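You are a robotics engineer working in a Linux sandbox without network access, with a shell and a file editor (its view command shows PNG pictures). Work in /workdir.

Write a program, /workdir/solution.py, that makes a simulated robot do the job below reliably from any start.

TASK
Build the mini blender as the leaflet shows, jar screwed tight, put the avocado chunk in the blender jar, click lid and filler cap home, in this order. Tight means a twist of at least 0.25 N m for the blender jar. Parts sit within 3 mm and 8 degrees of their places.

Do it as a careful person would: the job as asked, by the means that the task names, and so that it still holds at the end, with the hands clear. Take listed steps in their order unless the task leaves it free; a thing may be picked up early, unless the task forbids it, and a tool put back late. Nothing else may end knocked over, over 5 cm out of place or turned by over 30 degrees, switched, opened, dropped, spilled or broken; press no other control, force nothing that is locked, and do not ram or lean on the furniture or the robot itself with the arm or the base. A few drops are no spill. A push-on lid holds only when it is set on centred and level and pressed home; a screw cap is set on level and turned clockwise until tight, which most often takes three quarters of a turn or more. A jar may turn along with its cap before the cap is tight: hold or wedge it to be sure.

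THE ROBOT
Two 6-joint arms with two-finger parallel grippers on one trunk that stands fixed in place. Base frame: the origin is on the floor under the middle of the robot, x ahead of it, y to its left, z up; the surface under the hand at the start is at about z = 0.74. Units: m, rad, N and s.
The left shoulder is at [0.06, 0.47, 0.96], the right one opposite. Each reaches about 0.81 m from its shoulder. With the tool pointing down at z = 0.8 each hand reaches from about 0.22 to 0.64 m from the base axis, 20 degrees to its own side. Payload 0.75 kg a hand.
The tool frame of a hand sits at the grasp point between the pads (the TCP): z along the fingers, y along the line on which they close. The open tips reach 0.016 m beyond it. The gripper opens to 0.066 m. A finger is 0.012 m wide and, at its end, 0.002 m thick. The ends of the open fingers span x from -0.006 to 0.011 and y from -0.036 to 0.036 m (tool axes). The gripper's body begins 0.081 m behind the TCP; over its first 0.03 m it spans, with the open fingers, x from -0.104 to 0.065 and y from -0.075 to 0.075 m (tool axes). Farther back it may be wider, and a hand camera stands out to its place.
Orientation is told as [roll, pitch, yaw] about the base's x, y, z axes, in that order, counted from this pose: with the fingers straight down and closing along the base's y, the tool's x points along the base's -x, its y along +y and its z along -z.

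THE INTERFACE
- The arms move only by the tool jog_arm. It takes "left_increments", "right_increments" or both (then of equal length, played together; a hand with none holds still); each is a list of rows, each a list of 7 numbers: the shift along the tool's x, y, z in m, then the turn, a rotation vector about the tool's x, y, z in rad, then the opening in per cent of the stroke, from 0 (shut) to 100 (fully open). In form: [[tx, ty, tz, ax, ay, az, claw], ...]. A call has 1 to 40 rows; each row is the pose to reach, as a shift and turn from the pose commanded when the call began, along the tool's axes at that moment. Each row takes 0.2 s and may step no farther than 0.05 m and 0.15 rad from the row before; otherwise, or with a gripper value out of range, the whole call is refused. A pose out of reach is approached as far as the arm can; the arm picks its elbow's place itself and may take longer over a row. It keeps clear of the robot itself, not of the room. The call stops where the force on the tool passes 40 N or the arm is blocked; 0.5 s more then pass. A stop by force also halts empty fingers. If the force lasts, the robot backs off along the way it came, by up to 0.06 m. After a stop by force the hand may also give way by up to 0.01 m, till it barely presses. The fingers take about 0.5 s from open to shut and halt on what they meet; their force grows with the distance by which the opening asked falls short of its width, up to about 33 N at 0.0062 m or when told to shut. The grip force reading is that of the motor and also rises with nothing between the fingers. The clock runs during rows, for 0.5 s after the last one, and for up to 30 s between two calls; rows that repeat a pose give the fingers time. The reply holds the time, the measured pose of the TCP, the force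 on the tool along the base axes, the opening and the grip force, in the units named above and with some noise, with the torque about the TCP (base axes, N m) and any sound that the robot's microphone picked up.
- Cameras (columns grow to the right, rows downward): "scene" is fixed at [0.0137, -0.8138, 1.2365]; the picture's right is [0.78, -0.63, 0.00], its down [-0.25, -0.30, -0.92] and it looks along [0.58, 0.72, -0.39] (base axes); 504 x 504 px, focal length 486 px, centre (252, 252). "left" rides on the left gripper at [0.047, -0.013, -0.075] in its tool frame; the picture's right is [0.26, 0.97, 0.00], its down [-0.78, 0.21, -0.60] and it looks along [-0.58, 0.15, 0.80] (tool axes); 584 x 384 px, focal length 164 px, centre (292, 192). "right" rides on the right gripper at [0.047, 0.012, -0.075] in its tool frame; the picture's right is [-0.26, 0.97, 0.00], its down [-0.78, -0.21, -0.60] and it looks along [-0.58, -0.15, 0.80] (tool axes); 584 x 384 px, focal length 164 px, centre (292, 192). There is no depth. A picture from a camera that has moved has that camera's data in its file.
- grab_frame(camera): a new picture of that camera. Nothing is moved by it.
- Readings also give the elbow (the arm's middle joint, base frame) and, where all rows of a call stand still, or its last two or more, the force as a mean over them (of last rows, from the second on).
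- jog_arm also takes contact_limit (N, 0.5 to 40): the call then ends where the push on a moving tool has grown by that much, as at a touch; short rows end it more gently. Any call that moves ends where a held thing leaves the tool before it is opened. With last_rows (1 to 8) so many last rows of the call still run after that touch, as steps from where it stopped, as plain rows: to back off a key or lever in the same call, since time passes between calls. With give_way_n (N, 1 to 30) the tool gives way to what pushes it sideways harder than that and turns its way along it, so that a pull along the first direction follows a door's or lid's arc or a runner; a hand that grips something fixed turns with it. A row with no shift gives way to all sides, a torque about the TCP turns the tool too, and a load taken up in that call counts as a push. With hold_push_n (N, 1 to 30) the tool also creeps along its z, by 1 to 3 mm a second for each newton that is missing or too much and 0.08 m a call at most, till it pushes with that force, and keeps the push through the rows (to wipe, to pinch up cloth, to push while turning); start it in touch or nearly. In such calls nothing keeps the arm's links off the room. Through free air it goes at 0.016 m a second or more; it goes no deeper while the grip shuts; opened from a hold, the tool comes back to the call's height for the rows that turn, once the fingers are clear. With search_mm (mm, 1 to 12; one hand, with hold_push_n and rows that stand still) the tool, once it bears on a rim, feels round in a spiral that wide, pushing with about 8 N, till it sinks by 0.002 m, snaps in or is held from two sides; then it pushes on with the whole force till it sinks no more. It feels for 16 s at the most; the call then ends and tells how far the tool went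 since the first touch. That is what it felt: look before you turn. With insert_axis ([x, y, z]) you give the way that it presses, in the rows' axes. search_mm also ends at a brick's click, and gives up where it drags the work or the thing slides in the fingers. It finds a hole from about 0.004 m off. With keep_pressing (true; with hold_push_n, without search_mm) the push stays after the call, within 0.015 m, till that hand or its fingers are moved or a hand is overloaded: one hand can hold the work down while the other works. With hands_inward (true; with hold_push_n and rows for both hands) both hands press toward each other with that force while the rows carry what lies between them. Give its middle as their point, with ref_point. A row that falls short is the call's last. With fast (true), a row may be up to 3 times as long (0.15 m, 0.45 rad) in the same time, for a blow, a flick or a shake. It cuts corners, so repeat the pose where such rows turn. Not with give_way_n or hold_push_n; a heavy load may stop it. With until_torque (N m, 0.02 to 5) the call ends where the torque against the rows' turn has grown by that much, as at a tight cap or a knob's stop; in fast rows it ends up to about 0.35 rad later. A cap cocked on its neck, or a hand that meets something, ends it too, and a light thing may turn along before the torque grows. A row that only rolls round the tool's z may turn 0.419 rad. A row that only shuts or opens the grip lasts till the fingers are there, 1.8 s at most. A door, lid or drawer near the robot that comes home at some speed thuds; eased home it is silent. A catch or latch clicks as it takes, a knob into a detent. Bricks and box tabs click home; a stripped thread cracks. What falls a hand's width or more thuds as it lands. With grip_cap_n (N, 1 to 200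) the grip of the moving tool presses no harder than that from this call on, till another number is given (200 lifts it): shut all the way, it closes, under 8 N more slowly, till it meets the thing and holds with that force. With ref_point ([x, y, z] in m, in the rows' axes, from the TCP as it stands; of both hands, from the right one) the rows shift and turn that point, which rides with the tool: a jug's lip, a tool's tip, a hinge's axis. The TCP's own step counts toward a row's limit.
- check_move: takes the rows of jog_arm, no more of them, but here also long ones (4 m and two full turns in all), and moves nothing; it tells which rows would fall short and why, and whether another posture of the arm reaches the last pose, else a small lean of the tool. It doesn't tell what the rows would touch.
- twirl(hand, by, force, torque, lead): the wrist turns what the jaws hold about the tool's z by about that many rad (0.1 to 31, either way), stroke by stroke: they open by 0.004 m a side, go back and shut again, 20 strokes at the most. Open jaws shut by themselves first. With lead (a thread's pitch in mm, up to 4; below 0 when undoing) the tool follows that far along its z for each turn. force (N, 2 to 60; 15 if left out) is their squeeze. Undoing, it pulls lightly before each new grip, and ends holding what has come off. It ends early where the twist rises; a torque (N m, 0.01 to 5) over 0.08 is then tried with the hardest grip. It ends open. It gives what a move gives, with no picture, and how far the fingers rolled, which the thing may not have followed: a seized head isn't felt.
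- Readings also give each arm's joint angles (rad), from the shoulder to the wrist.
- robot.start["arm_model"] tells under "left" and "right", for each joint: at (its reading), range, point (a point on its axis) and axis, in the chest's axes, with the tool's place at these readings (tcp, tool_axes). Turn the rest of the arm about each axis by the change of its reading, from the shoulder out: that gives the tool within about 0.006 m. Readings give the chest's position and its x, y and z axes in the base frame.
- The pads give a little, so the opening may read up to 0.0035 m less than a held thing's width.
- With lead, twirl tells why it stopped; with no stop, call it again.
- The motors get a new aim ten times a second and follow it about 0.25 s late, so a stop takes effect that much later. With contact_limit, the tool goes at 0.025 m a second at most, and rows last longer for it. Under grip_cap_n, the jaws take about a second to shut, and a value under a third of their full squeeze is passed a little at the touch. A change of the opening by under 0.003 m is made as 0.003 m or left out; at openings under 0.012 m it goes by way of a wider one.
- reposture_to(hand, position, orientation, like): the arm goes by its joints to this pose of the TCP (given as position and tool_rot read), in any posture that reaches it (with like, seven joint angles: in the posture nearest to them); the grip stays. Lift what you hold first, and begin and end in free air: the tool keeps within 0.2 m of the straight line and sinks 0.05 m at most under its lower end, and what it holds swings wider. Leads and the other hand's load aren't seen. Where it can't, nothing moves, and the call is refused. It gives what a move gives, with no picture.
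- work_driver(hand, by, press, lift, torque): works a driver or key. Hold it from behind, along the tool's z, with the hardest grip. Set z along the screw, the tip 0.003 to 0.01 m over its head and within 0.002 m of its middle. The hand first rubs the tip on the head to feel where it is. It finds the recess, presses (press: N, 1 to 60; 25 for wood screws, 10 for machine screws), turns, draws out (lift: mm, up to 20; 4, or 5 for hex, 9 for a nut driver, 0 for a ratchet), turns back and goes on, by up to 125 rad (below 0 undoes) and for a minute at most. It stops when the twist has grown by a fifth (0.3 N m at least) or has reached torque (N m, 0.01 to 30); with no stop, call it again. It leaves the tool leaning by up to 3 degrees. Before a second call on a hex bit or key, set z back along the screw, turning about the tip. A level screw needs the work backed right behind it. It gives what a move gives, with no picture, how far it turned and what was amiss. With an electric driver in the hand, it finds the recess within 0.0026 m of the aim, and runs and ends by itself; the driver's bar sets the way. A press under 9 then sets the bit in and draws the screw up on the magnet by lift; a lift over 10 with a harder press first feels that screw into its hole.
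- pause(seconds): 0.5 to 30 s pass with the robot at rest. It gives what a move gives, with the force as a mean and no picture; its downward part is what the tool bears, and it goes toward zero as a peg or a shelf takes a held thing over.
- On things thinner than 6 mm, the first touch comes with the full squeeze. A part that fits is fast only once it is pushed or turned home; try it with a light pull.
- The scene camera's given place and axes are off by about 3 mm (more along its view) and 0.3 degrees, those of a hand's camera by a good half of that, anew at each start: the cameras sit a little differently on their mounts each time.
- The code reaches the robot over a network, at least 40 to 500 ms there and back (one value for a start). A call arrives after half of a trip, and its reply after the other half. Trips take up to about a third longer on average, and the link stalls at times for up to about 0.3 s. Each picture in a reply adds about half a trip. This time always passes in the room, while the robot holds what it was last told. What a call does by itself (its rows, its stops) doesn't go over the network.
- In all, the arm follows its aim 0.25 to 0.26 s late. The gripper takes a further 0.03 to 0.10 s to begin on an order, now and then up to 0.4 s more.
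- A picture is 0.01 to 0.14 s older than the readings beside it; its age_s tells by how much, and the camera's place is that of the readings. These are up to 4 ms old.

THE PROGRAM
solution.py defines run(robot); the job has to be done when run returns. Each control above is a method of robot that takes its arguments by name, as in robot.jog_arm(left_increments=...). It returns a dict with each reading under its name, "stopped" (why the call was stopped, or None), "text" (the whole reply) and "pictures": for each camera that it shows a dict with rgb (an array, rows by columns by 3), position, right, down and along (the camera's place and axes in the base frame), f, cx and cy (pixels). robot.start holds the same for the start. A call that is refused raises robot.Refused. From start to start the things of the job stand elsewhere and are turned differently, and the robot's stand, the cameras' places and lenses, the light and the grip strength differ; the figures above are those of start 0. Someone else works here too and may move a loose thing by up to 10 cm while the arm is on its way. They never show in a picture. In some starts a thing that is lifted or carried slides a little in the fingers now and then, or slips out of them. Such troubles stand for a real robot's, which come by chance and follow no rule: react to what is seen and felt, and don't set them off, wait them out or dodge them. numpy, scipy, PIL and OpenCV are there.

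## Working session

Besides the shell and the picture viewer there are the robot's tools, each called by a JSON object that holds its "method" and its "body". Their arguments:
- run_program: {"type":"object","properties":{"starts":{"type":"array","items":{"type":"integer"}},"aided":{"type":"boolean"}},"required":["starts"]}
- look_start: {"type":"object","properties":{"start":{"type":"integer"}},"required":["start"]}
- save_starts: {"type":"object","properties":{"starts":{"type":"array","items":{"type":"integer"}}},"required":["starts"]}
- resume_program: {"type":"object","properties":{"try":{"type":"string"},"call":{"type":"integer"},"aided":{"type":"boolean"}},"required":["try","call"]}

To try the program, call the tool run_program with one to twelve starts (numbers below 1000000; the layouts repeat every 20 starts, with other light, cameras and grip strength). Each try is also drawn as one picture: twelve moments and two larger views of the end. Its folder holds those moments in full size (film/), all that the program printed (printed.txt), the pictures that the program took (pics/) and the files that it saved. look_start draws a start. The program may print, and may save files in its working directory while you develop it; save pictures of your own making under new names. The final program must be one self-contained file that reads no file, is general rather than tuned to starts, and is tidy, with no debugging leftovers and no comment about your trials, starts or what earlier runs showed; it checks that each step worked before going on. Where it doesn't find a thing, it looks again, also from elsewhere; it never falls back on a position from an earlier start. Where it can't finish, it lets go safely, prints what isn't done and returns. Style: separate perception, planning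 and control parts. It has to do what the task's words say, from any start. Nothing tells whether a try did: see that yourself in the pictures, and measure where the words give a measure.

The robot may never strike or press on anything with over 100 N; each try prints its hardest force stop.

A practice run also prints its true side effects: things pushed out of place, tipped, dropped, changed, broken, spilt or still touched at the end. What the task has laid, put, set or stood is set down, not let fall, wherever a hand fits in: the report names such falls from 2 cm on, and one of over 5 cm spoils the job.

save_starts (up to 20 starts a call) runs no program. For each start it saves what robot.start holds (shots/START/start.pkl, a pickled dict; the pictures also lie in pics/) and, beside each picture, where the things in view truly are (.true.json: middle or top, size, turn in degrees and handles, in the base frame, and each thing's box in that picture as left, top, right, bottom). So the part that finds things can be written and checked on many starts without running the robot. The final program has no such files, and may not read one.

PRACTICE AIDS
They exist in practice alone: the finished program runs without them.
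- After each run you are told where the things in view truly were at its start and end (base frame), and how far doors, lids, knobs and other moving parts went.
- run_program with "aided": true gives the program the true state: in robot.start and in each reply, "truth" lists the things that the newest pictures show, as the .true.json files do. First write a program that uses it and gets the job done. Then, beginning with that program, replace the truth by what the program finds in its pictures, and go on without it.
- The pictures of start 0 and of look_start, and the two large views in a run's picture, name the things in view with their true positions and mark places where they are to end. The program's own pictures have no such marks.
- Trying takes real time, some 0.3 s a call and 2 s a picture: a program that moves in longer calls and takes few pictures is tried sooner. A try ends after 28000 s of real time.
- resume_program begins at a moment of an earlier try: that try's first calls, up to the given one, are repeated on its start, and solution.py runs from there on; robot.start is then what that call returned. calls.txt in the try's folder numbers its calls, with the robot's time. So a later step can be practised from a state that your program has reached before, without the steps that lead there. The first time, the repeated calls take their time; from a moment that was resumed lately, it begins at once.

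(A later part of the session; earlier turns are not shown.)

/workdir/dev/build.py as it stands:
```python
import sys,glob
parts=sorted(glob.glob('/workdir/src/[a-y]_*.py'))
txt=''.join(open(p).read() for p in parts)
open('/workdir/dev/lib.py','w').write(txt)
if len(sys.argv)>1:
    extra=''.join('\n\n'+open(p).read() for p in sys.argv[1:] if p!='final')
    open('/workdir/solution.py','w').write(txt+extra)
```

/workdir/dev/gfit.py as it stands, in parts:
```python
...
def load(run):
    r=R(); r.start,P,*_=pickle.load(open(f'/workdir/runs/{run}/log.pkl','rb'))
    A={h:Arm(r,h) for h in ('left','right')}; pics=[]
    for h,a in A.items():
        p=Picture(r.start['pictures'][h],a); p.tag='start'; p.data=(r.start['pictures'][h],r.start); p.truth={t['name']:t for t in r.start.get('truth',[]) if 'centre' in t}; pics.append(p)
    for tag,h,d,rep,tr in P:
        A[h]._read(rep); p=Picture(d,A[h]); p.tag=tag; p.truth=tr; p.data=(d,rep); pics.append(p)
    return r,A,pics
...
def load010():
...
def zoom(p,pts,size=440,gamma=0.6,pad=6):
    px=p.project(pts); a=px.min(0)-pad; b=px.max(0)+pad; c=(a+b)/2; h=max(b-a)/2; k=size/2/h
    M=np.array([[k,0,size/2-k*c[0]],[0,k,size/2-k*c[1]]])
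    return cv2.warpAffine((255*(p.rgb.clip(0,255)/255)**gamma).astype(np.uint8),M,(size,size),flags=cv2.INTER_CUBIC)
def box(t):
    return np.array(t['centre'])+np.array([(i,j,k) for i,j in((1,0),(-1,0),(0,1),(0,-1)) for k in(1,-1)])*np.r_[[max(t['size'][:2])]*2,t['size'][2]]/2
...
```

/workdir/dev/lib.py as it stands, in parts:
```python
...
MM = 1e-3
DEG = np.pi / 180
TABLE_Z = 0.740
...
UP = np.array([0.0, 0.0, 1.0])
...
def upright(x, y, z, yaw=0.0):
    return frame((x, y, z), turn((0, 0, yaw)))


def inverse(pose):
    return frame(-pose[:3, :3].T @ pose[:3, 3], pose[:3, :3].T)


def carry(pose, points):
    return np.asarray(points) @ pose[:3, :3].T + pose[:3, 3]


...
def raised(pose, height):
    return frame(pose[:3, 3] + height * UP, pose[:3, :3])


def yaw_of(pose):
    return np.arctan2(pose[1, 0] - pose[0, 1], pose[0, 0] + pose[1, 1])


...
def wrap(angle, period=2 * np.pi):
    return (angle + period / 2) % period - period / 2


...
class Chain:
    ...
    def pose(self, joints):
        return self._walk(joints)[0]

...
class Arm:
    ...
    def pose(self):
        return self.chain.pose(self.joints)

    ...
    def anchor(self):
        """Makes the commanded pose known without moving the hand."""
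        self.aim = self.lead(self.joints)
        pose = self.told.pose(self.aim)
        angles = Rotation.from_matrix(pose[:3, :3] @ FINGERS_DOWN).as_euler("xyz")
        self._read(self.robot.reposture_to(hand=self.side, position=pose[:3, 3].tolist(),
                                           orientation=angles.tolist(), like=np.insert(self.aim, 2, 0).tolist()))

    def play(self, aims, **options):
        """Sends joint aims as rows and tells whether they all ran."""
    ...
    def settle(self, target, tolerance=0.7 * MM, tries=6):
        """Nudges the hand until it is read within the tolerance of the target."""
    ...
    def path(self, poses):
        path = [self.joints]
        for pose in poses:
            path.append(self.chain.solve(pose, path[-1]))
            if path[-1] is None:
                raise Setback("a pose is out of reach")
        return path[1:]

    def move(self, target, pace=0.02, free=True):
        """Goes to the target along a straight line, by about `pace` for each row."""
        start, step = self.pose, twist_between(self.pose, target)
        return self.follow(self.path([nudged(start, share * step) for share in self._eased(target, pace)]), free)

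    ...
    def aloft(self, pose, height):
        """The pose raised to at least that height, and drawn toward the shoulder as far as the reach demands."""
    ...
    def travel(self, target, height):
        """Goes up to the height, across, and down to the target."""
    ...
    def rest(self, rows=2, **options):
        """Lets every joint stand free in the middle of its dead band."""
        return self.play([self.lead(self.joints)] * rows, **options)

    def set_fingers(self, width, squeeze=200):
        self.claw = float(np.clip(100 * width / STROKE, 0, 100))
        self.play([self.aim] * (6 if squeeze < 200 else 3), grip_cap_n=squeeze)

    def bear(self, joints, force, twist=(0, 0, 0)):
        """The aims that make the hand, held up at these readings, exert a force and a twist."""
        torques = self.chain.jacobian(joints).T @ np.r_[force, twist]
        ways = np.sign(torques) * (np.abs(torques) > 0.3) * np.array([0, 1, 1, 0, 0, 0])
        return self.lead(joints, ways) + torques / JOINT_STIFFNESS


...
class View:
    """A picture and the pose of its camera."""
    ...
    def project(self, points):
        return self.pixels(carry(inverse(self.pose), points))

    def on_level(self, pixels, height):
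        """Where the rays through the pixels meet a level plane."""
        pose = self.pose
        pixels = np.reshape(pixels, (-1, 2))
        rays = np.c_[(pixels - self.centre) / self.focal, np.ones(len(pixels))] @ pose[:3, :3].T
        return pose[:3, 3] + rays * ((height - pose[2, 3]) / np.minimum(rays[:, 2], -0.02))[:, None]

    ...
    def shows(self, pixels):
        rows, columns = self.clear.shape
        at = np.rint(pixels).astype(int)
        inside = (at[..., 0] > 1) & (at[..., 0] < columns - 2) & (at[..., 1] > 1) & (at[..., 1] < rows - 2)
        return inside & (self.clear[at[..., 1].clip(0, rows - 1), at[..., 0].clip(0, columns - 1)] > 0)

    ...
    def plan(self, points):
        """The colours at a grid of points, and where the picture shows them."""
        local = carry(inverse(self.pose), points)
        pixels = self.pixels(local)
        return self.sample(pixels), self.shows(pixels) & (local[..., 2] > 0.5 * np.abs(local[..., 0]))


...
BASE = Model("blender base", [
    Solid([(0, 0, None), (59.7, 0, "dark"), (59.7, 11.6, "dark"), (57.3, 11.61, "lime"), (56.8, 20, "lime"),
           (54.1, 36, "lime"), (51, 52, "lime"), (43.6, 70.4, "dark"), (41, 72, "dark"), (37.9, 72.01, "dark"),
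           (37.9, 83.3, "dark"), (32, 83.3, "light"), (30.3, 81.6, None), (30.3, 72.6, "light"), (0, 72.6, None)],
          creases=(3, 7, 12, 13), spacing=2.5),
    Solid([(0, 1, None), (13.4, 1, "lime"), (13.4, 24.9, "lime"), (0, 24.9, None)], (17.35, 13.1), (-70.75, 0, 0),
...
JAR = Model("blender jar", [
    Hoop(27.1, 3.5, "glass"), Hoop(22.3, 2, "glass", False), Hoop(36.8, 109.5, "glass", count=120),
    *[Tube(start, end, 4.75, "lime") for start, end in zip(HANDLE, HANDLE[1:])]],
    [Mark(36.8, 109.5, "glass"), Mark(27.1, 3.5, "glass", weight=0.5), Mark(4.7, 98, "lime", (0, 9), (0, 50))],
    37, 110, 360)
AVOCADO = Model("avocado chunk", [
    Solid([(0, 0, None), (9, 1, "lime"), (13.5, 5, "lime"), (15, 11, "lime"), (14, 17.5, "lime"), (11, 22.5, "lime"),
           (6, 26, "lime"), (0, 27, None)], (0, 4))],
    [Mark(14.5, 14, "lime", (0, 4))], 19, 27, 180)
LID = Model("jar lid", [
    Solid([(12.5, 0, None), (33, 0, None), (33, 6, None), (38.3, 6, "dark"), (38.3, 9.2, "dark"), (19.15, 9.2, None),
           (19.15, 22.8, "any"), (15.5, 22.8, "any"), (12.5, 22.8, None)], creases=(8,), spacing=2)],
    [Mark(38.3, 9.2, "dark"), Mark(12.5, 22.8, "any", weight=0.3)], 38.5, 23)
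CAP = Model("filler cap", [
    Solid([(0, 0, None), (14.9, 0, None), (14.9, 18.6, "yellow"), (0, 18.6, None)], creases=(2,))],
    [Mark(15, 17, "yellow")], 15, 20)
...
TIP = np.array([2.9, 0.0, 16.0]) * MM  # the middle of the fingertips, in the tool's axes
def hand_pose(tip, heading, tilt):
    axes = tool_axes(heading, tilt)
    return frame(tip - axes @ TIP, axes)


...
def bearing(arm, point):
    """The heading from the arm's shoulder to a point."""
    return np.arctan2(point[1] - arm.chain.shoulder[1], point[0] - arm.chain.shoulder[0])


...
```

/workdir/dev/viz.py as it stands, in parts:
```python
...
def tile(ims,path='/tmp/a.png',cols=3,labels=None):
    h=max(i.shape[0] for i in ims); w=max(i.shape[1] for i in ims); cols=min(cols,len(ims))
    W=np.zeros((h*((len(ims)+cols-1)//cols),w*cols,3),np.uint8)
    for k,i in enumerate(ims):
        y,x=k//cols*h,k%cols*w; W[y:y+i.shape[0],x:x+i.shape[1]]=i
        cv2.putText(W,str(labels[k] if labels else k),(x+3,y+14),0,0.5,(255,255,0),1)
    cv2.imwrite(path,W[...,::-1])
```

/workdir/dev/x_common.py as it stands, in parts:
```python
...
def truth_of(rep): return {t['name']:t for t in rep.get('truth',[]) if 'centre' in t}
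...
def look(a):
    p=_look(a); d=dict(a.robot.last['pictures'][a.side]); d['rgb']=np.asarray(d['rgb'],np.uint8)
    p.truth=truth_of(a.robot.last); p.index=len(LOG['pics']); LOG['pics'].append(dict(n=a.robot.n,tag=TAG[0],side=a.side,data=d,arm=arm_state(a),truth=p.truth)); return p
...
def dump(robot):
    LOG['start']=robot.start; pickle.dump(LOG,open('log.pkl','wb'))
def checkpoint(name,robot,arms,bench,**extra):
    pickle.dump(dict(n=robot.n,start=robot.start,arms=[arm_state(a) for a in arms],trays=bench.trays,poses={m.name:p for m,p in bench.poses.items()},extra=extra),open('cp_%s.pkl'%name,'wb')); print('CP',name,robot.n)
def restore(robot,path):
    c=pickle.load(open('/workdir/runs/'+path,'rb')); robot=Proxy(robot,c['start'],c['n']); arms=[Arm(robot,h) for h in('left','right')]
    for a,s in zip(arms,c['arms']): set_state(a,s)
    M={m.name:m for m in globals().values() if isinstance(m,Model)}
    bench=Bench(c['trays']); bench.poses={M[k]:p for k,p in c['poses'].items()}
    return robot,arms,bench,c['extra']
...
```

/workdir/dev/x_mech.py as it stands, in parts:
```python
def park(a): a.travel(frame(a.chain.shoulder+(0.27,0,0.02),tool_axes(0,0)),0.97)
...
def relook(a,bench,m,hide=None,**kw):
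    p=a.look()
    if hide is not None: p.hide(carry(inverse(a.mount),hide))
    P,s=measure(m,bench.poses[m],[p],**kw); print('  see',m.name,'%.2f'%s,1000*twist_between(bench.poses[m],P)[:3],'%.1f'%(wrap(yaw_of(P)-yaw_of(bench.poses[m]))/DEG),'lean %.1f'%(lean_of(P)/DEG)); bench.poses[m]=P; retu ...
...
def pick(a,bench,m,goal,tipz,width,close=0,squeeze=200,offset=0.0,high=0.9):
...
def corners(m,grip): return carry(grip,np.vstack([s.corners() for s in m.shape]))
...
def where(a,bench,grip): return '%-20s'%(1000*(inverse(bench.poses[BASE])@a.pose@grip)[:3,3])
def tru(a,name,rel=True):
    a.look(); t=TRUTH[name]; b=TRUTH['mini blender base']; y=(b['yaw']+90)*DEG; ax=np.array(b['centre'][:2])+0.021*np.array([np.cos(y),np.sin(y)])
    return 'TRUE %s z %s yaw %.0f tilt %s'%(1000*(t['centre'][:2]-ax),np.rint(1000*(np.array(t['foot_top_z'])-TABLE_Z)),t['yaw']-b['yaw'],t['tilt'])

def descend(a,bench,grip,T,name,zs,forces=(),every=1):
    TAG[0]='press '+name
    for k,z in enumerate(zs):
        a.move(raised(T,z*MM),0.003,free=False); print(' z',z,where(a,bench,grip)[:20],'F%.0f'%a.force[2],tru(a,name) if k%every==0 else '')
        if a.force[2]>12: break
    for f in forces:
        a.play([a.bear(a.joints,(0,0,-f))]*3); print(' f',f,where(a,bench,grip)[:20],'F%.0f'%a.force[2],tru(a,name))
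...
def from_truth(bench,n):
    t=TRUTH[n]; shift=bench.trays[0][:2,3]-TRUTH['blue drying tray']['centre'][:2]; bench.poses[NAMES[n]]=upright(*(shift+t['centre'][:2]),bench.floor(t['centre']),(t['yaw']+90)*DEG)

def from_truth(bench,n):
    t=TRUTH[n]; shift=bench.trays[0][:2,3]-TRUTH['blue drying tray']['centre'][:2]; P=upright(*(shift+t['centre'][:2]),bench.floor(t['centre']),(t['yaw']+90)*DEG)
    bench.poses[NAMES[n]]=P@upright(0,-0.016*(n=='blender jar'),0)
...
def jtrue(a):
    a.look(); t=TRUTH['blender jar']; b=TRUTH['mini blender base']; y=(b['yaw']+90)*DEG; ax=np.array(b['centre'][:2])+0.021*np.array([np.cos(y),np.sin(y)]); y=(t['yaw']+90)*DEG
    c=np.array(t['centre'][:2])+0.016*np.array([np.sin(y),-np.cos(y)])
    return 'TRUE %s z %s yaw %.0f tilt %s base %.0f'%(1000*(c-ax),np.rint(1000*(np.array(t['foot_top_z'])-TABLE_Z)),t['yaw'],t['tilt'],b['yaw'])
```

```bash
cd /workdir; cat > dev/x6.py <<'E'
def run(robot):
    TRUTH.update(truth_of(pickle.load(open('/workdir/runs/016_start0/cp_beater.pkl','rb'))['start']))
    robot,arms,bench,ex=restore(robot,'021_start0/cp_t3.pkl'); L,a=arms
    try:
        L.rest(); L.set_fingers(0.04); L.anchor(); L.move(L.aloft(raised(L.pose,0.04),0),0.01); print(jtrue(L)); park(L)
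        for n in ('avocado chunk','jar lid','filler cap'): from_truth(bench,n)
        B=bench.poses[BASE]; top=np.r_[B[:2,3],TABLE_Z+0.209]; bench.poses[JAR]=upright(*B[:2,3],TABLE_Z+0.099,-68*DEG)
        TAG[0]='avocado'; A=bench.poses[AVOCADO]; h=wrap(yaw_of(A)+np.pi/2-bearing(a,A[:3,3]),np.pi)+bearing(a,A[:3,3]); a.set_fingers(0.055)
        P=hand_pose(A[:3,3]+0.010*UP,h,0); a.travel(raised(P,0.04),0.95); relook(a,bench,AVOCADO,reaches=(12,8,4,2,1.5)); A=bench.poses[AVOCADO]; P=hand_pose(A[:3,3]+0.010*UP,h,0)
        a.move(P,0.008); a.settle(P,1*MM); a.set_fingers(0,4); print('w %.1f sq %.1f'%(a.width*1000,a.squeeze)); a.move(raised(P,0.04),0.008); print('w %.1f sq %.1f'%(a.width*1000,a.squeeze),tru(a,'avocado chunk'))
        def at(d,tilt): return hand_pose(top-d*UP,bearing(a,top),tilt*DEG)
        a.travel(at(-0.025,8),0.99); relook(a,bench,JAR); print(tru(a,'avocado chunk')); checkpoint('avo',robot,arms,bench)
        a.move(at(0.005,4),0.006); a.settle(at(0.005,4),1*MM)
        for d in (20,28,32,36):
            a.move(at(d*MM,3),0.004,free=False); print(d,1000*(carry(a.pose,TIP)-top),'F%.0f w%.1f'%(a.force[2],a.width*1000),tru(a,'avocado chunk'))
        a.move(at(0.030,3),0.004,free=False); print(tru(a,'avocado chunk')); a.set_fingers(a.width+0.005); print('w%.1f'%(a.width*1000),tru(a,'avocado chunk')); a.move(at(-0.015,8),0.008); print(tru(a,'avocado chunk'))
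        checkpoint('avoin',robot,arms,bench)
        m=LID; seat=upright(0,0,0.203); grip,t=pick(a,bench,m,bench.poses[BASE]@seat,11*MM,0.058,high=1.0)
        T=upright(*B[:2,3],TABLE_Z+0.203,yaw_of(B))@upright(0,0,0,t)@inverse(grip); a.travel(raised(T,0.02),1.0); a.settle(raised(T,0.02)); checkpoint('lidhover',robot,arms,bench,grip=grip,T=T)
        descend(a,bench,grip,T,'jar lid',(12,8,5,2),(10,20,28))
    finally: dump(robot)
E
python3 dev/build.py dev/x_common.py dev/x_mech.py dev/x6.py
```

```text
(no output)
```

{"method": "resume_program", "body": {"try": "021_start0", "call": 509, "aided": true}}

```text
start 0: the program ran to its end; ended at 847 s after 77 calls; force stops 0; side effects: mb lid is still touched; picture: runs/022_start0/film.png
truly, at the start (base frame, m): jar collar middle [0.45, 0.147, 0.762], turned -30.0 degrees; spindle plate middle [0.545, 0.252, 0.758], turned -70.0 degrees; sealing ring middle [0.537, 0.145, 0.748], turned -90.0 degrees; drive coupling middle [0.37, 0.137, 0.751], turned -90.0 degrees; speed knob middle [0.456, 0.352, 0.748], turned -93.0 degrees; blunt beater middle [0.516, 0.349, 0.748], turned -112.0 degrees; blender jar middle [0.491, -0.255, 0.799], turned -91.0 degrees; avocado chunk middle [0.357, -0.167, 0.757], turned 114.0 degrees; blender jar top [0.491, -0.27, 0.759], turned 89.0 degrees; jar lid middle [0.396, -0.274, 0.755], turned -91.0 degrees; filler cap middle [0.316, -0.283, 0.754], turned -91.0 degrees; pink drying tray middle [0.416, -0.224, 0.746], turned -91.0 degrees; blue drying tray middle [0.455, 0.197, 0.747], turned -90.0 degrees; mini blender base middle [0.495, -0.028, 0.782], turned -90.0 degrees; yellow t-shirt middle [0.671, 0.233, 0.772], its own corners (two of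 the hem, then the upper outer ends) [[0.751, 0.237, 0.741], [0.679, 0.229, 0.741], [0.623, 0.331, 0.741], [0.727, 0.156, 0.741]], the middle of its top edge [0.588, 0.256, 0.746], 21% lying open
truly, at the end (base frame, m): jar collar middle [0.374, 0.004, 0.829], turned -90.0 degrees; spindle plate middle [0.373, 0.004, 0.84], turned -110.0 degrees; sealing ring middle [0.374, 0.004, 0.835], turned -112.0 degrees; speed knob middle [0.295, 0.005, 0.774], turned -91.0 degrees; blunt beater middle [0.373, 0.004, 0.854], turned -159.0 degrees; blender jar middle [0.388, 0.01, 0.893], turned -157.0 degrees; avocado chunk middle [0.377, 0.012, 0.875], turned 56.0 degrees; blender jar top [0.374, 0.004, 0.853], turned 23.0 degrees; jar lid middle [0.374, 0.004, 0.953], turned -58.0 degrees; filler cap middle [0.316, -0.282, 0.754], turned -91.0 degrees; mini blender base middle [0.353, 0.004, 0.782], turned -90.0 degrees; blue drying tray middle [0.456, 0.198, 0.747], turned -90.0 degrees; pink drying tray middle [0.416, -0.224, 0.746], turned -91.0 degrees; yellow t-shirt middle [0.672, 0.233, 0.771], its own corners (two of the hem, then the upper outer ends) [[0.751, 0.237, 0.741], [0.679, 0.229, 0.741], [0.623, 0.331, 0.741], [0.727, 0.156, 0.741]], the middle of its top edge [0.589, 0.257, 0.746], 21% lying open
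TRUE [-0.7 -0.3] z [ 98. 208.] yaw -157 tilt 0 base -90
  see avocado chunk 0.56 [-0.5 -1.2 -0.2] -13.8 lean 0.0
w 27.8 sq 3.4
w 27.8 sq 3.8 TRUE [ -16. -170.] z [44. 71.] yaw 205 tilt 0
  see blender jar 0.37 [ 0.7 -0.2  0.1] -0.0 lean 0.4
TRUE [1. 3.] z [221. 253.] yaw 148 tilt 8
CP avo 529
20 [  0.5   0.7 -21.4] F2 w27.8 TRUE [1. 3.] z [176. 205.] yaw 148 tilt 3
28 [  0.7   0.9 -26.4] F1 w27.8 TRUE [2. 3.] z [171. 200.] yaw 147 tilt 3
32 [  0.3   0.6 -30.9] F-0 w27.8 TRUE [1. 3.] z [166. 195.] yaw 147 tilt 3
36 [  1.1   1.1 -33.4] F-0 w27.8 TRUE [2. 4.] z [164. 193.] yaw 147 tilt 3
TRUE [2. 4.] z [172. 202.] yaw 148 tilt 3
w32.9 TRUE [3. 8.] z [113. 157.] yaw 146 tilt 28
TRUE [3. 8.] z [113. 157.] yaw 146 tilt 28
CP avoin 550
grasp jar lid merit 6.9 heading 30 tilt 10 turn 30
  see jar lid 0.79 [-2.1 -0.3 -0.2] 0.0 lean 0.3
  at grasp [-0.4 -0.3 -0. ] [ 0.  -0.  -0.1] True
  width 38.9 squeeze 33.0
  held 0.71 [-0.1  1.4  0. ] [-0.2 -0.5  0.1] at [ 4.4 -0.  28. ]
CP lidhover 572
 z 12 [  0.2   1.6 215.7]  F0 TRUE [1. 1.] z [216. 239.] yaw 32 tilt 0
 z 8 [  0.2   1.3 211.8]  F1 TRUE [1. 1.] z [212. 235.] yaw 32 tilt 0
 z 5 [  0.6   2.  210.6]  F2 TRUE [1. 1.] z [211. 234.] yaw 32 tilt 0
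 z 2 [  0.5   2.  208.4]  F1 TRUE [1. 2.] z [208. 232.] yaw 32 tilt 0
 f 10 [ -0.5   0.3 201.6]  F10 TRUE [0. 0.] z [202. 225.] yaw 32 tilt 0
  [583] heard: snap
 f 20 [ -0.1   0.5 200.5]  F23 TRUE [0. 0.] z [201. 224.] yaw 32 tilt 0
 f 28 [  0.1   0.3 199.9]  F33 TRUE [0. 0.] z [201. 224.] yaw 32 tilt 0
```

```bash
cd /workdir; cat > dev/x6.py <<'E'
def run(robot):
    TRUTH.update(truth_of(pickle.load(open('/workdir/runs/016_start0/cp_beater.pkl','rb'))['start']))
    robot,arms,bench,ex=restore(robot,'022_start0/cp_lidhover.pkl'); L,a=arms; grip,T=ex['grip'],ex['T']; B=bench.poses[BASE]
    try:
        for z in (10,4): a.move(raised(T,z*MM),0.003,free=False)
        for f in (6,10,13,16,20): a.play([a.bear(a.joints,(0,0,-f))]*3); print(' f',f,where(a,bench,grip)[:20],'F%.0f'%a.force[2])
        bench.poses[LID]=a.pose@grip; a.rest(); a.set_fingers(0.05); a.move(a.aloft(raised(a.pose,0.03),0),0.01); relook(a,bench,LID)
        m=CAP; seat=upright(0,0,0.213); grip,t=pick(a,bench,m,bench.poses[BASE]@seat,12*MM,0.05,high=1.0)
        T=upright(*B[:2,3],TABLE_Z+0.213,yaw_of(B))@upright(0,0,0,t)@inverse(grip); a.travel(raised(T,0.024),1.01); a.settle(raised(T,0.024)); relook(a,bench,LID,hide=corners(m,grip)); checkpoint('caphover',robot,arms,bench,grip=grip,T=T)
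        descend(a,bench,grip,T,'filler cap',(16,12,8),(5,8,12,16,22))
        a.rest(); a.set_fingers(0.045); a.move(a.aloft(raised(a.pose,0.03),0),0.01); a.look(); park(a); robot.grab_frame(camera='scene')
    finally: dump(robot)
E
python3 dev/build.py dev/x_common.py dev/x_mech.py dev/x6.py
```

```text
(no output)
```

{"method": "resume_program", "body": {"try": "022_start0", "call": 572, "aided": true}}

```text
start 0: the program ran to its end; ended at 909 s after 54 calls; force stops 0; side effects: none; picture: runs/023_start0/film.png
truly, at the start (base frame, m): jar collar middle [0.45, 0.147, 0.762], turned -30.0 degrees; spindle plate middle [0.545, 0.252, 0.758], turned -70.0 degrees; sealing ring middle [0.537, 0.145, 0.748], turned -90.0 degrees; drive coupling middle [0.37, 0.137, 0.751], turned -90.0 degrees; speed knob middle [0.456, 0.352, 0.748], turned -93.0 degrees; blunt beater middle [0.516, 0.349, 0.748], turned -112.0 degrees; blender jar middle [0.491, -0.255, 0.799], turned -91.0 degrees; avocado chunk middle [0.357, -0.167, 0.757], turned 114.0 degrees; blender jar top [0.491, -0.27, 0.759], turned 89.0 degrees; jar lid middle [0.396, -0.274, 0.755], turned -91.0 degrees; filler cap middle [0.316, -0.283, 0.754], turned -91.0 degrees; pink drying tray middle [0.416, -0.224, 0.746], turned -91.0 degrees; blue drying tray middle [0.455, 0.197, 0.747], turned -90.0 degrees; mini blender base middle [0.495, -0.028, 0.782], turned -90.0 degrees; yellow t-shirt middle [0.671, 0.233, 0.772], its own corners (two of the hem, then the upper outer ends) [[0.751, 0.237, 0.741], [0.679, 0.229, 0.741], [0.623, 0.331, 0.741], [0.727, 0.156, 0.741]], the middle of its top edge [0.588, 0.256, 0.746], 21% lying open
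truly, at the end (base frame, m): jar collar middle [0.374, 0.004, 0.829], turned -90.0 degrees; spindle plate middle [0.373, 0.003, 0.84], turned -110.0 degrees; sealing ring middle [0.373, 0.003, 0.835], turned -112.0 degrees; speed knob middle [0.295, 0.005, 0.774], turned -91.0 degrees; blunt beater middle [0.373, 0.003, 0.854], turned -158.0 degrees; blender jar middle [0.387, 0.01, 0.893], turned -157.0 degrees; avocado chunk middle [0.377, 0.011, 0.875], turned 56.0 degrees; blender jar top [0.374, 0.004, 0.853], turned 23.0 degrees; jar lid middle [0.374, 0.004, 0.953], turned -52.0 degrees; filler cap middle [0.374, 0.004, 0.968], turned -72.0 degrees; pink drying tray middle [0.416, -0.224, 0.746], turned -91.0 degrees; blue drying tray middle [0.456, 0.198, 0.747], turned -90.0 degrees; hair towel middle [0.652, -0.511, 0.761], its own corners [[0.728, -0.435, 0.743], [0.66, -0.492, 0.743], [0.513, -0.457, 0.778], [0.616, -0.634, 0.746]], 28% lying open; brush cushion middle [0.533, -0.747, 0.746], turned -5.0 degrees
 f 6 [  0.4   1.  202.6]  F5
 f 10 [  0.6   0.8 202.4]  F13
 f 13 [  0.8   0.9 202.4]  F16
 f 16 [  0.8   0.8 202.2]  F20
  [579] heard: snap
 f 20 [  0.4   0.8 201.1]  F22
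  see jar lid 0.77 [ 0.3 -0.4 -0.4] 0.0 lean 0.8
grasp filler cap merit 4.9 heading 36 tilt 15 turn 15
  see filler cap 1.00 [-2.4  0.6 -0.2] -0.0 lean 0.0
  at grasp [0.3 0.6 0.5] [ 0.2  0.1 -0.3] True
  width 28.3 squeeze 33.3
  held 0.58 [-0.1 -0.2  0.1] [-0.2 -0.5  0.3] at [ 7.1 -0.2 29.1]
  see jar lid 0.77 [-0.   0.4 -0.3] 0.0 lean 0.9
CP caphover 604
 z 16 [ -0.4   1.  229. ]  F2 TRUE [0. 1.] z [228. 249.] yaw 18 tilt 0
 z 12 [ -0.6   0.1 219.8]  F-1 TRUE [0. 0.] z [219. 240.] yaw 18 tilt 1
 z 8 [ -0.1   1.3 220.2]  F1 TRUE [0. 1.] z [219. 240.] yaw 18 tilt 0
 f 5 [ -0.    1.2 219.1]  F9 TRUE [0. 1.] z [218. 239.] yaw 18 tilt 0
 f 8 [ -0.1   1.1 218.7]  F13 TRUE [0. 1.] z [218. 239.] yaw 18 tilt 0
  [615] heard: snap
 f 12 [  0.4   0.9 217.9]  F17 TRUE [0. 1.] z [217. 238.] yaw 18 tilt 0
 f 16 [  0.3   1.  217.9]  F22 TRUE [0. 1.] z [217. 238.] yaw 18 tilt 0
 f 22 [  0.    0.7 217.9]  F25 TRUE [0. 0.] z [217. 238.] yaw 18 tilt 0
```

View /workdir/runs/023_start0/film.png

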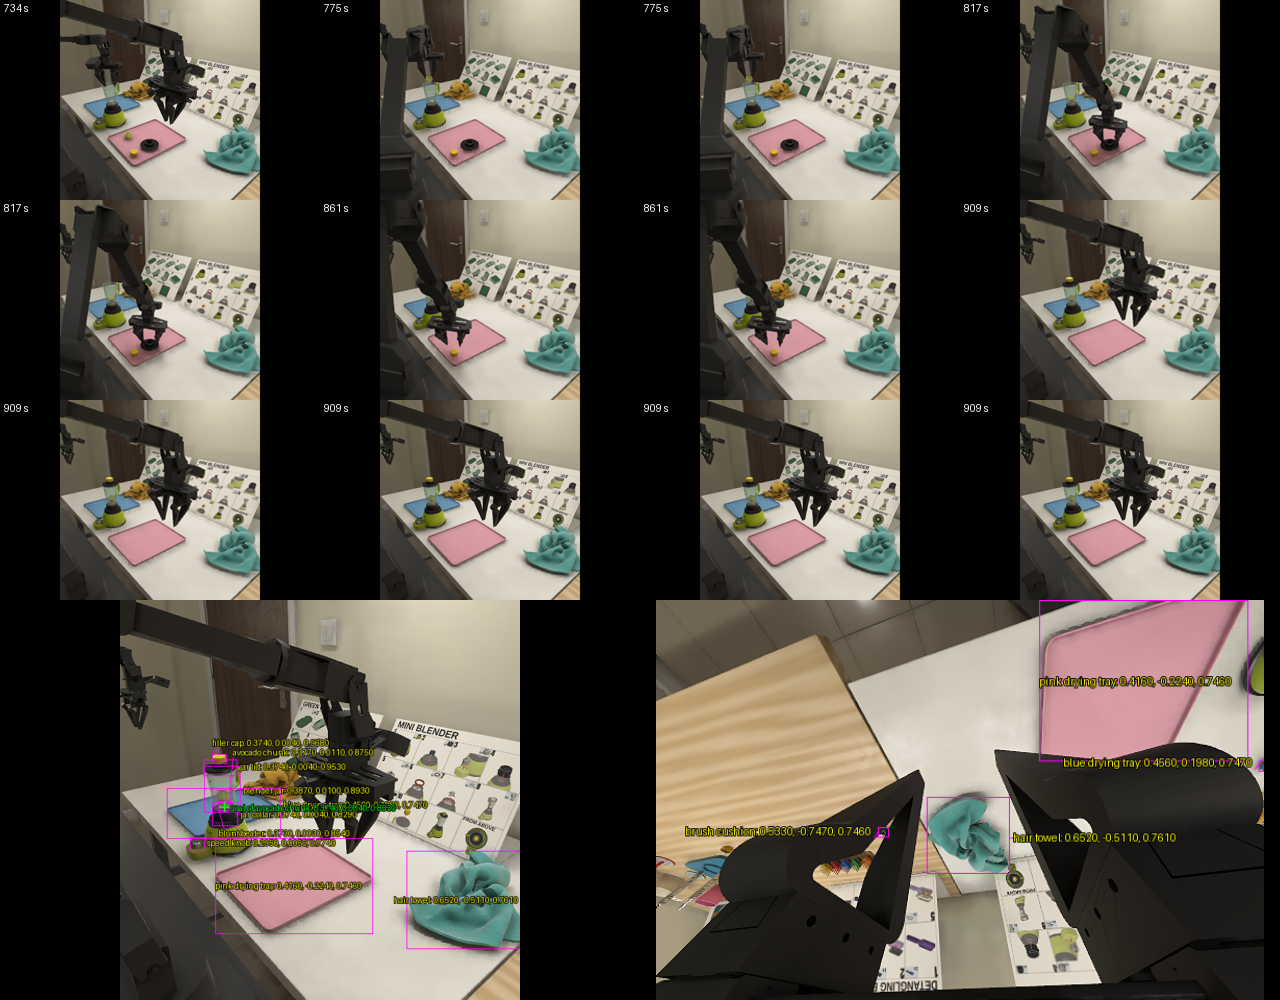

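```bash
cd /workdir; python3 - <<'E'
import json,glob
for s in range(20):
    d={}
    for f in glob.glob(f'/workdir/shots/{s}/pics/*.true.json'):
        T=json.load(open(f)); T=T if isinstance(T,list) else T.get('things',T)
        d.update({t['name']:t for t in T if 'centre' in t})
    c=d['blue drying tray']['centre']
    print(s,'tray %d %d|'%(1000*c[0],1000*c[1]),*[('%s %d %d;'%(n.split()[-1][:3],*[round(1000*(x-y)) for x,y in zip(d[n]['centre'][:2],c)])) for n in ('speed knob','blunt beater')+(('drive coupling','jar collar','spindle plate','sealing ring') if s<3 else ()) if n in d])
E
cat > /tmp/av.py <<'E'
import sys; sys.path.insert(0,'/workdir/dev')
from gfit import *
D=load010(); ims=[]
for pics in D:
    for n,k in (('speed knob',0),('speed knob',4),('blunt beater',0),('blunt beater',4),('spindle plate',0),('spindle plate',5),('drive coupling',2)):
        ps=[p for p in pics if p.arm.side=='left' and n in p.truth and p.shows(p.project(p.truth[n]['centre']))]
        ps.sort(key=lambda p:np.linalg.norm(p.pose[:3,3]-p.truth[n]['centre'])); p=ps[min(k,len(ps)-1)]
        ims+=[zoom(p,box(p.truth[n]),220,1.0,12)]
tile(ims,cols=7)
E
python3 /tmp/av.py
```

```text
0 tray 455 197| kno 1 155; bea 61 152; cou -85 -60; col -5 -50; pla 90 55; rin 82 -52;
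1 tray 405 247| kno 54 150; bea -100 35; cou -85 -60; col -5 -50; pla 90 55; rin 82 -52;
2 tray 405 147| kno -48 149; bea -27 76; cou -85 -60; col -5 -50; pla 90 55; rin 82 -52;
3 tray 455 347| kno 11 147; bea -49 77;
4 tray 405 197| kno 1 67; bea -83 2;
5 tray 405 297| kno -63 79; bea 66 146;
6 tray 405 347| kno -107 30; bea -124 155;
7 tray 405 147| kno -71 96; bea -135 145;
8 tray 405 147| kno 20 130; bea -109 151;
9 tray 405 247| kno -117 46; bea -43 139;
10 tray 405 347| kno 0 135; bea -53 44;
11 tray 455 197| kno 67 150; bea -71 47;
12 tray 405 147| kno -114 17; bea -18 151;
13 tray 455 297| kno -162 27; bea -65 151;
14 tray 455 297| kno 15 45; bea -104 147;
15 tray 455 197| kno -113 153; bea -158 68;
16 tray 455 297| kno -81 32; bea -137 129;
17 tray 455 147| kno -38 151; bea -82 52;
18 tray 505 297| kno 35 153; bea -32 81;
19 tray 455 247| kno -161 88; bea -44 155;
```

View /tmp/a.png

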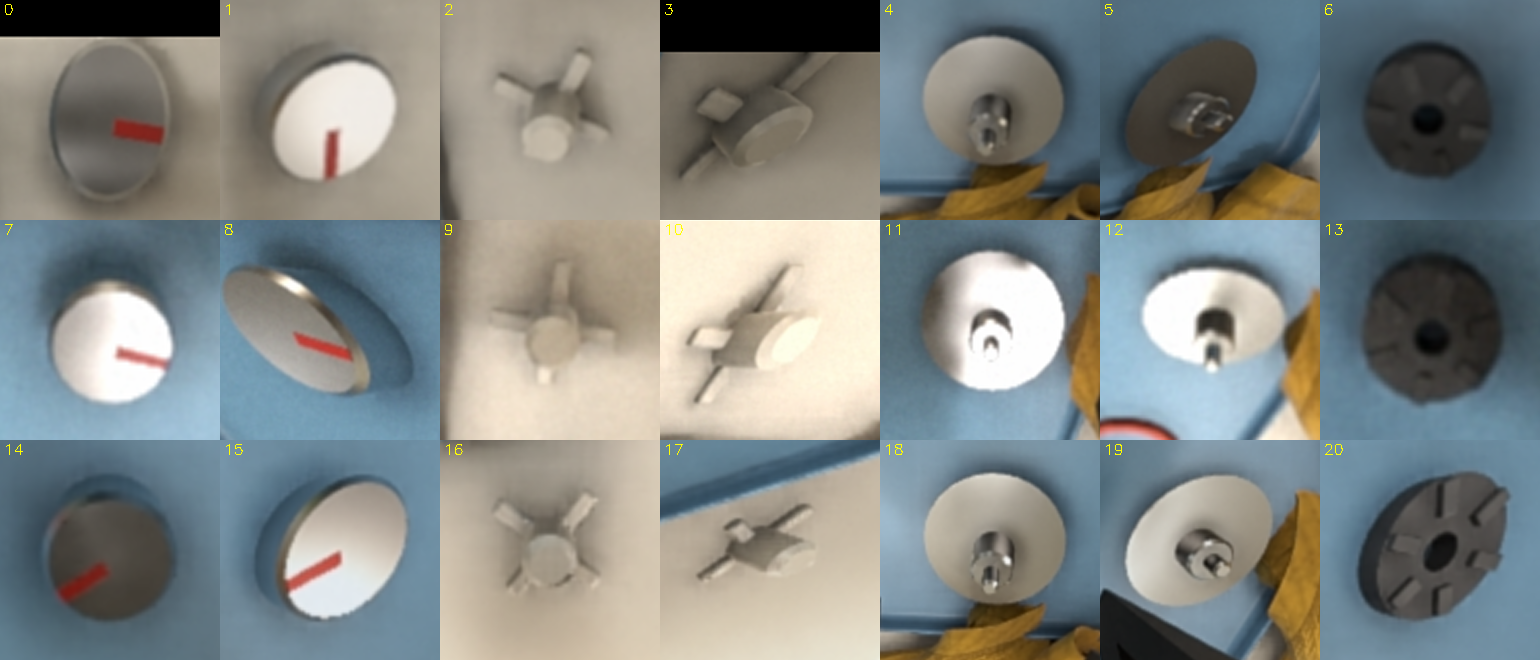

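```bash
cd /workdir; grep -hE "^ [zft] |heard|grasp " runs/015_start0/printed.txt runs/016_start0/printed.txt | grep -v "at grasp" | sed 's/TRUE//; s/  */ /g; s/yaw.*tilt/t/' | cut -c1-75; python3 - <<'E'
import sys; sys.path.insert(0,'dev')
from lib import *; import pickle
s=pickle.load(open('shots/0/start.pkl','rb')); v=View(s['pictures']['scene']); print(v.on_level([(90,327),(180,410),(285,503)],TABLE_Z).round(3))
E
```

```text
grasp drive coupling merit 9.9 heading -32 tilt 0 turn 330
 z 12 [ 0.1 -0.2 84.2] t 1
 z 9 [-0.4 0.4 78.8] t 0
 z 7 [ 0.7 -1.1 80.1] t 1
 z 5 [ 1.1 -1.3 77.4] t 1
 f 10 [ 1. -1.2 75.1] t 1
 f 20 [ 1.1 -1.1 73.7] t 1
 [90] heard: snap
 f 30 [ 1.3 -1. 69. ] t 0
 t 15 [ 0.4 -1. 87. ] F20 [0. 0.] z [72. 86.] t 0
 t 25 [ 0.6 -1.1 86.4] F29 [0. 0.] z [72. 86.] t 0
 t 35 [ 0.2 -1. 86.7] F39 [0. 0.] z [72. 86.] t 0
grasp speed knob merit 9.7 heading -62 tilt 0 turn 0
 z 11 [-79.7 0.7 35.2] F1 [ 77. 417.] z [ 0. 16.] t 0
 z 8 [-78.6 -0.8 32.8] F0 [ 77. 417.] z [ 0. 16.] t 0
 z 6 [-78.8 -1.2 31.6] F6 [ 77. 417.] z [ 0. 16.] t 0
 z 4 [-78.7 -1.2 31.6] F11 [ 77. 417.] z [ 0. 16.] t 0
 f 10 [-78.7 -1.2 31.8] F17 [ 77. 417.] z [ 0. 16.] t 0
 f 20 [-78.7 -1.2 31.9] F27 [ 77. 417.] z [ 0. 16.] t 0
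 f 30 [-78.3 -1.1 31.6] F36 [ 77. 417.] z [ 0. 16.] t 0
 t 15 [-83.1 5.7 28. ] F12 [ 77. 417.] z [ 0. 16.] t 0
 t 25 [-82.8 5.5 27.8] F32 [ 77. 417.] z [ 0. 16.] t 0
 t 35 [-83. 5.7 28.2] F40 [ 77. 417.] z [ 0. 16.] t 0
grasp jar collar merit 9.8 heading -10 tilt 0 turn 0
 z 13 [-0.9 0.1 82.7] t 0
 z 10 [-0.9 0.2 82. ] t 0
 z 7 [-0.6 0.8 81.1] t 0
 z 4 [-0.3 0.7 73.9] t 0
 z 1 [ 0.3 -0.8 71.8] t 0
 f 10 [ 0.6 -0.6 71.7] t 0
 f 20 [ 0.7 -0.8 71.5] t 0
grasp spindle plate merit 1.9 heading -24 tilt 0 turn 345
 z 18 [ -1. -0.6 103.1] F1 [-2. 1.] z [104. 130.] t 1
 z 14 [ -1.1 -0.1 100.7] F-2 [-1. 1.] z [102. 128.] t 0
 z 10 [ 0.1 0.2 94.3] t 1
 z 6 [ 0.2 -2.1 91.1] t 0
 z 3 [-0. -1.1 89.6] t 1
 z 0 [-0.9 -0.6 87.2] t 0
 z -3 [-0.7 -0.9 86. ] t 0
 f 10 [-0.7 -0.9 85.6] t 0
grasp speed knob merit 9.7 heading -7 tilt 0 turn 0
 z 11 [-79.7 1.6 33.3] F1 [-80. 2.] z [34. 50.] t 0
 z 8 [-79.3 1.2 30.7] F1 [-79. 1.] z [31. 47.] t 0
 z 5 [-78.9 -0.1 28.8] F1 [-79. 0.] z [29. 46.] t 0
 f 10 [-79.5 0.3 26.6] F11 [-80. 0.] z [27. 43.] t 0
 [309] heard: snap
 f 20 [-79.1 0.5 25.6] F22 [-79. 0.] z [26. 42.] t 0
 f 28 [-78.8 0.6 25.2] F29 [-79. 0.] z [26. 42.] t 0
grasp sealing ring merit 1.1 heading -34 tilt 0 turn 345
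 z 16 [ -0.7 0.4 107.8] F1 [-1. 1.] z [107. 113.] t 1
 z 12 [ -0.8 -0.3 108.3] F-2 [-1. 0.] z [108. 113.] t 0
 z 8 [ -0.4 -0.6 101. ] F2 [-1. 0.] z [101. 106.] t 1
 z 4 [-0.3 0.4 99.7] F-1 [-1. 1.] z [100. 105.] t 1
 z 1 [-1.4 0.6 93.1] F3 [-1. 1.] z [93. 98.] t 0
 f 5 [-1.2 0.9 92.8] F8 [-1. 1.] z [93. 98.] t 0
grasp beater merit 4.9 heading -15 tilt 0 turn 300
 z 12 [ -0.6 -0.5 113.4] F2 [-1. 0.] z [114. 130.] t 0
 z 9 [ -0.7 -0.1 112.1] F-2 [-1. 0.] z [113. 129.] t 0
 z 6 [ -0.6 -0.2 111.7] F3 [-1. 0.] z [112. 128.] t 0
 z 3 [ -0.5 -0.3 109.4] F14 [-1. 0.] z [110. 127.] t 0
 f 10 [ -0.3 -0.5 109.1] F15 [-1. 0.] z [110. 126.] t 1
 [391] heard: snap
 f 20 [ -0.4 -0.1 104.2] F20 [-1. 0.] z [105. 121.] t 0
 f 28 [ -0.6 -0.1 102.1] F33 [-1. 0.] z [105. 121.] t 0
[[ 0.276  0.002  0.74 ]
 [ 0.29  -0.305  0.74 ]
 [ 0.303 -0.519  0.74 ]]
```

```bash
cd /workdir; python3 - <<'E'
import sys; sys.path.insert(0,'dev')
from lib import *; from viz import *; import pickle
ims=[]
for k in (0,3,6,13,17,18):
    s=pickle.load(open(f'shots/{k}/start.pkl','rb')); xs=np.arange(0.1,0.7,0.002); ys=np.arange(0.6,-0.4,-0.002)
    g=np.dstack([*np.meshgrid(xs,ys),np.full((len(ys),len(xs)),TABLE_Z)]); c,sh=View(s['pictures']['left']).plan(g); c2,sh2=View(s['pictures']['right']).plan(g)
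    im=np.where((g[...,1:2]>-0.1),c*sh[...,None],c2*sh2[...,None]); c3,sh3=View(s['pictures']['scene']).plan(g); im=np.where(im.sum(2,keepdims=True)==0,c3*sh3[...,None],im).astype(np.uint8).copy()
    for x in (0.2,0.25,0.3): cv2.line(im,(int((x-.1)/.002),0),(int((x-.1)/.002),500),(255,0,0),1)
    ims.append(cv2.resize(im,None,fx=0.85,fy=0.85))
tile(ims,cols=6)
E
```

```text
(no output)
```

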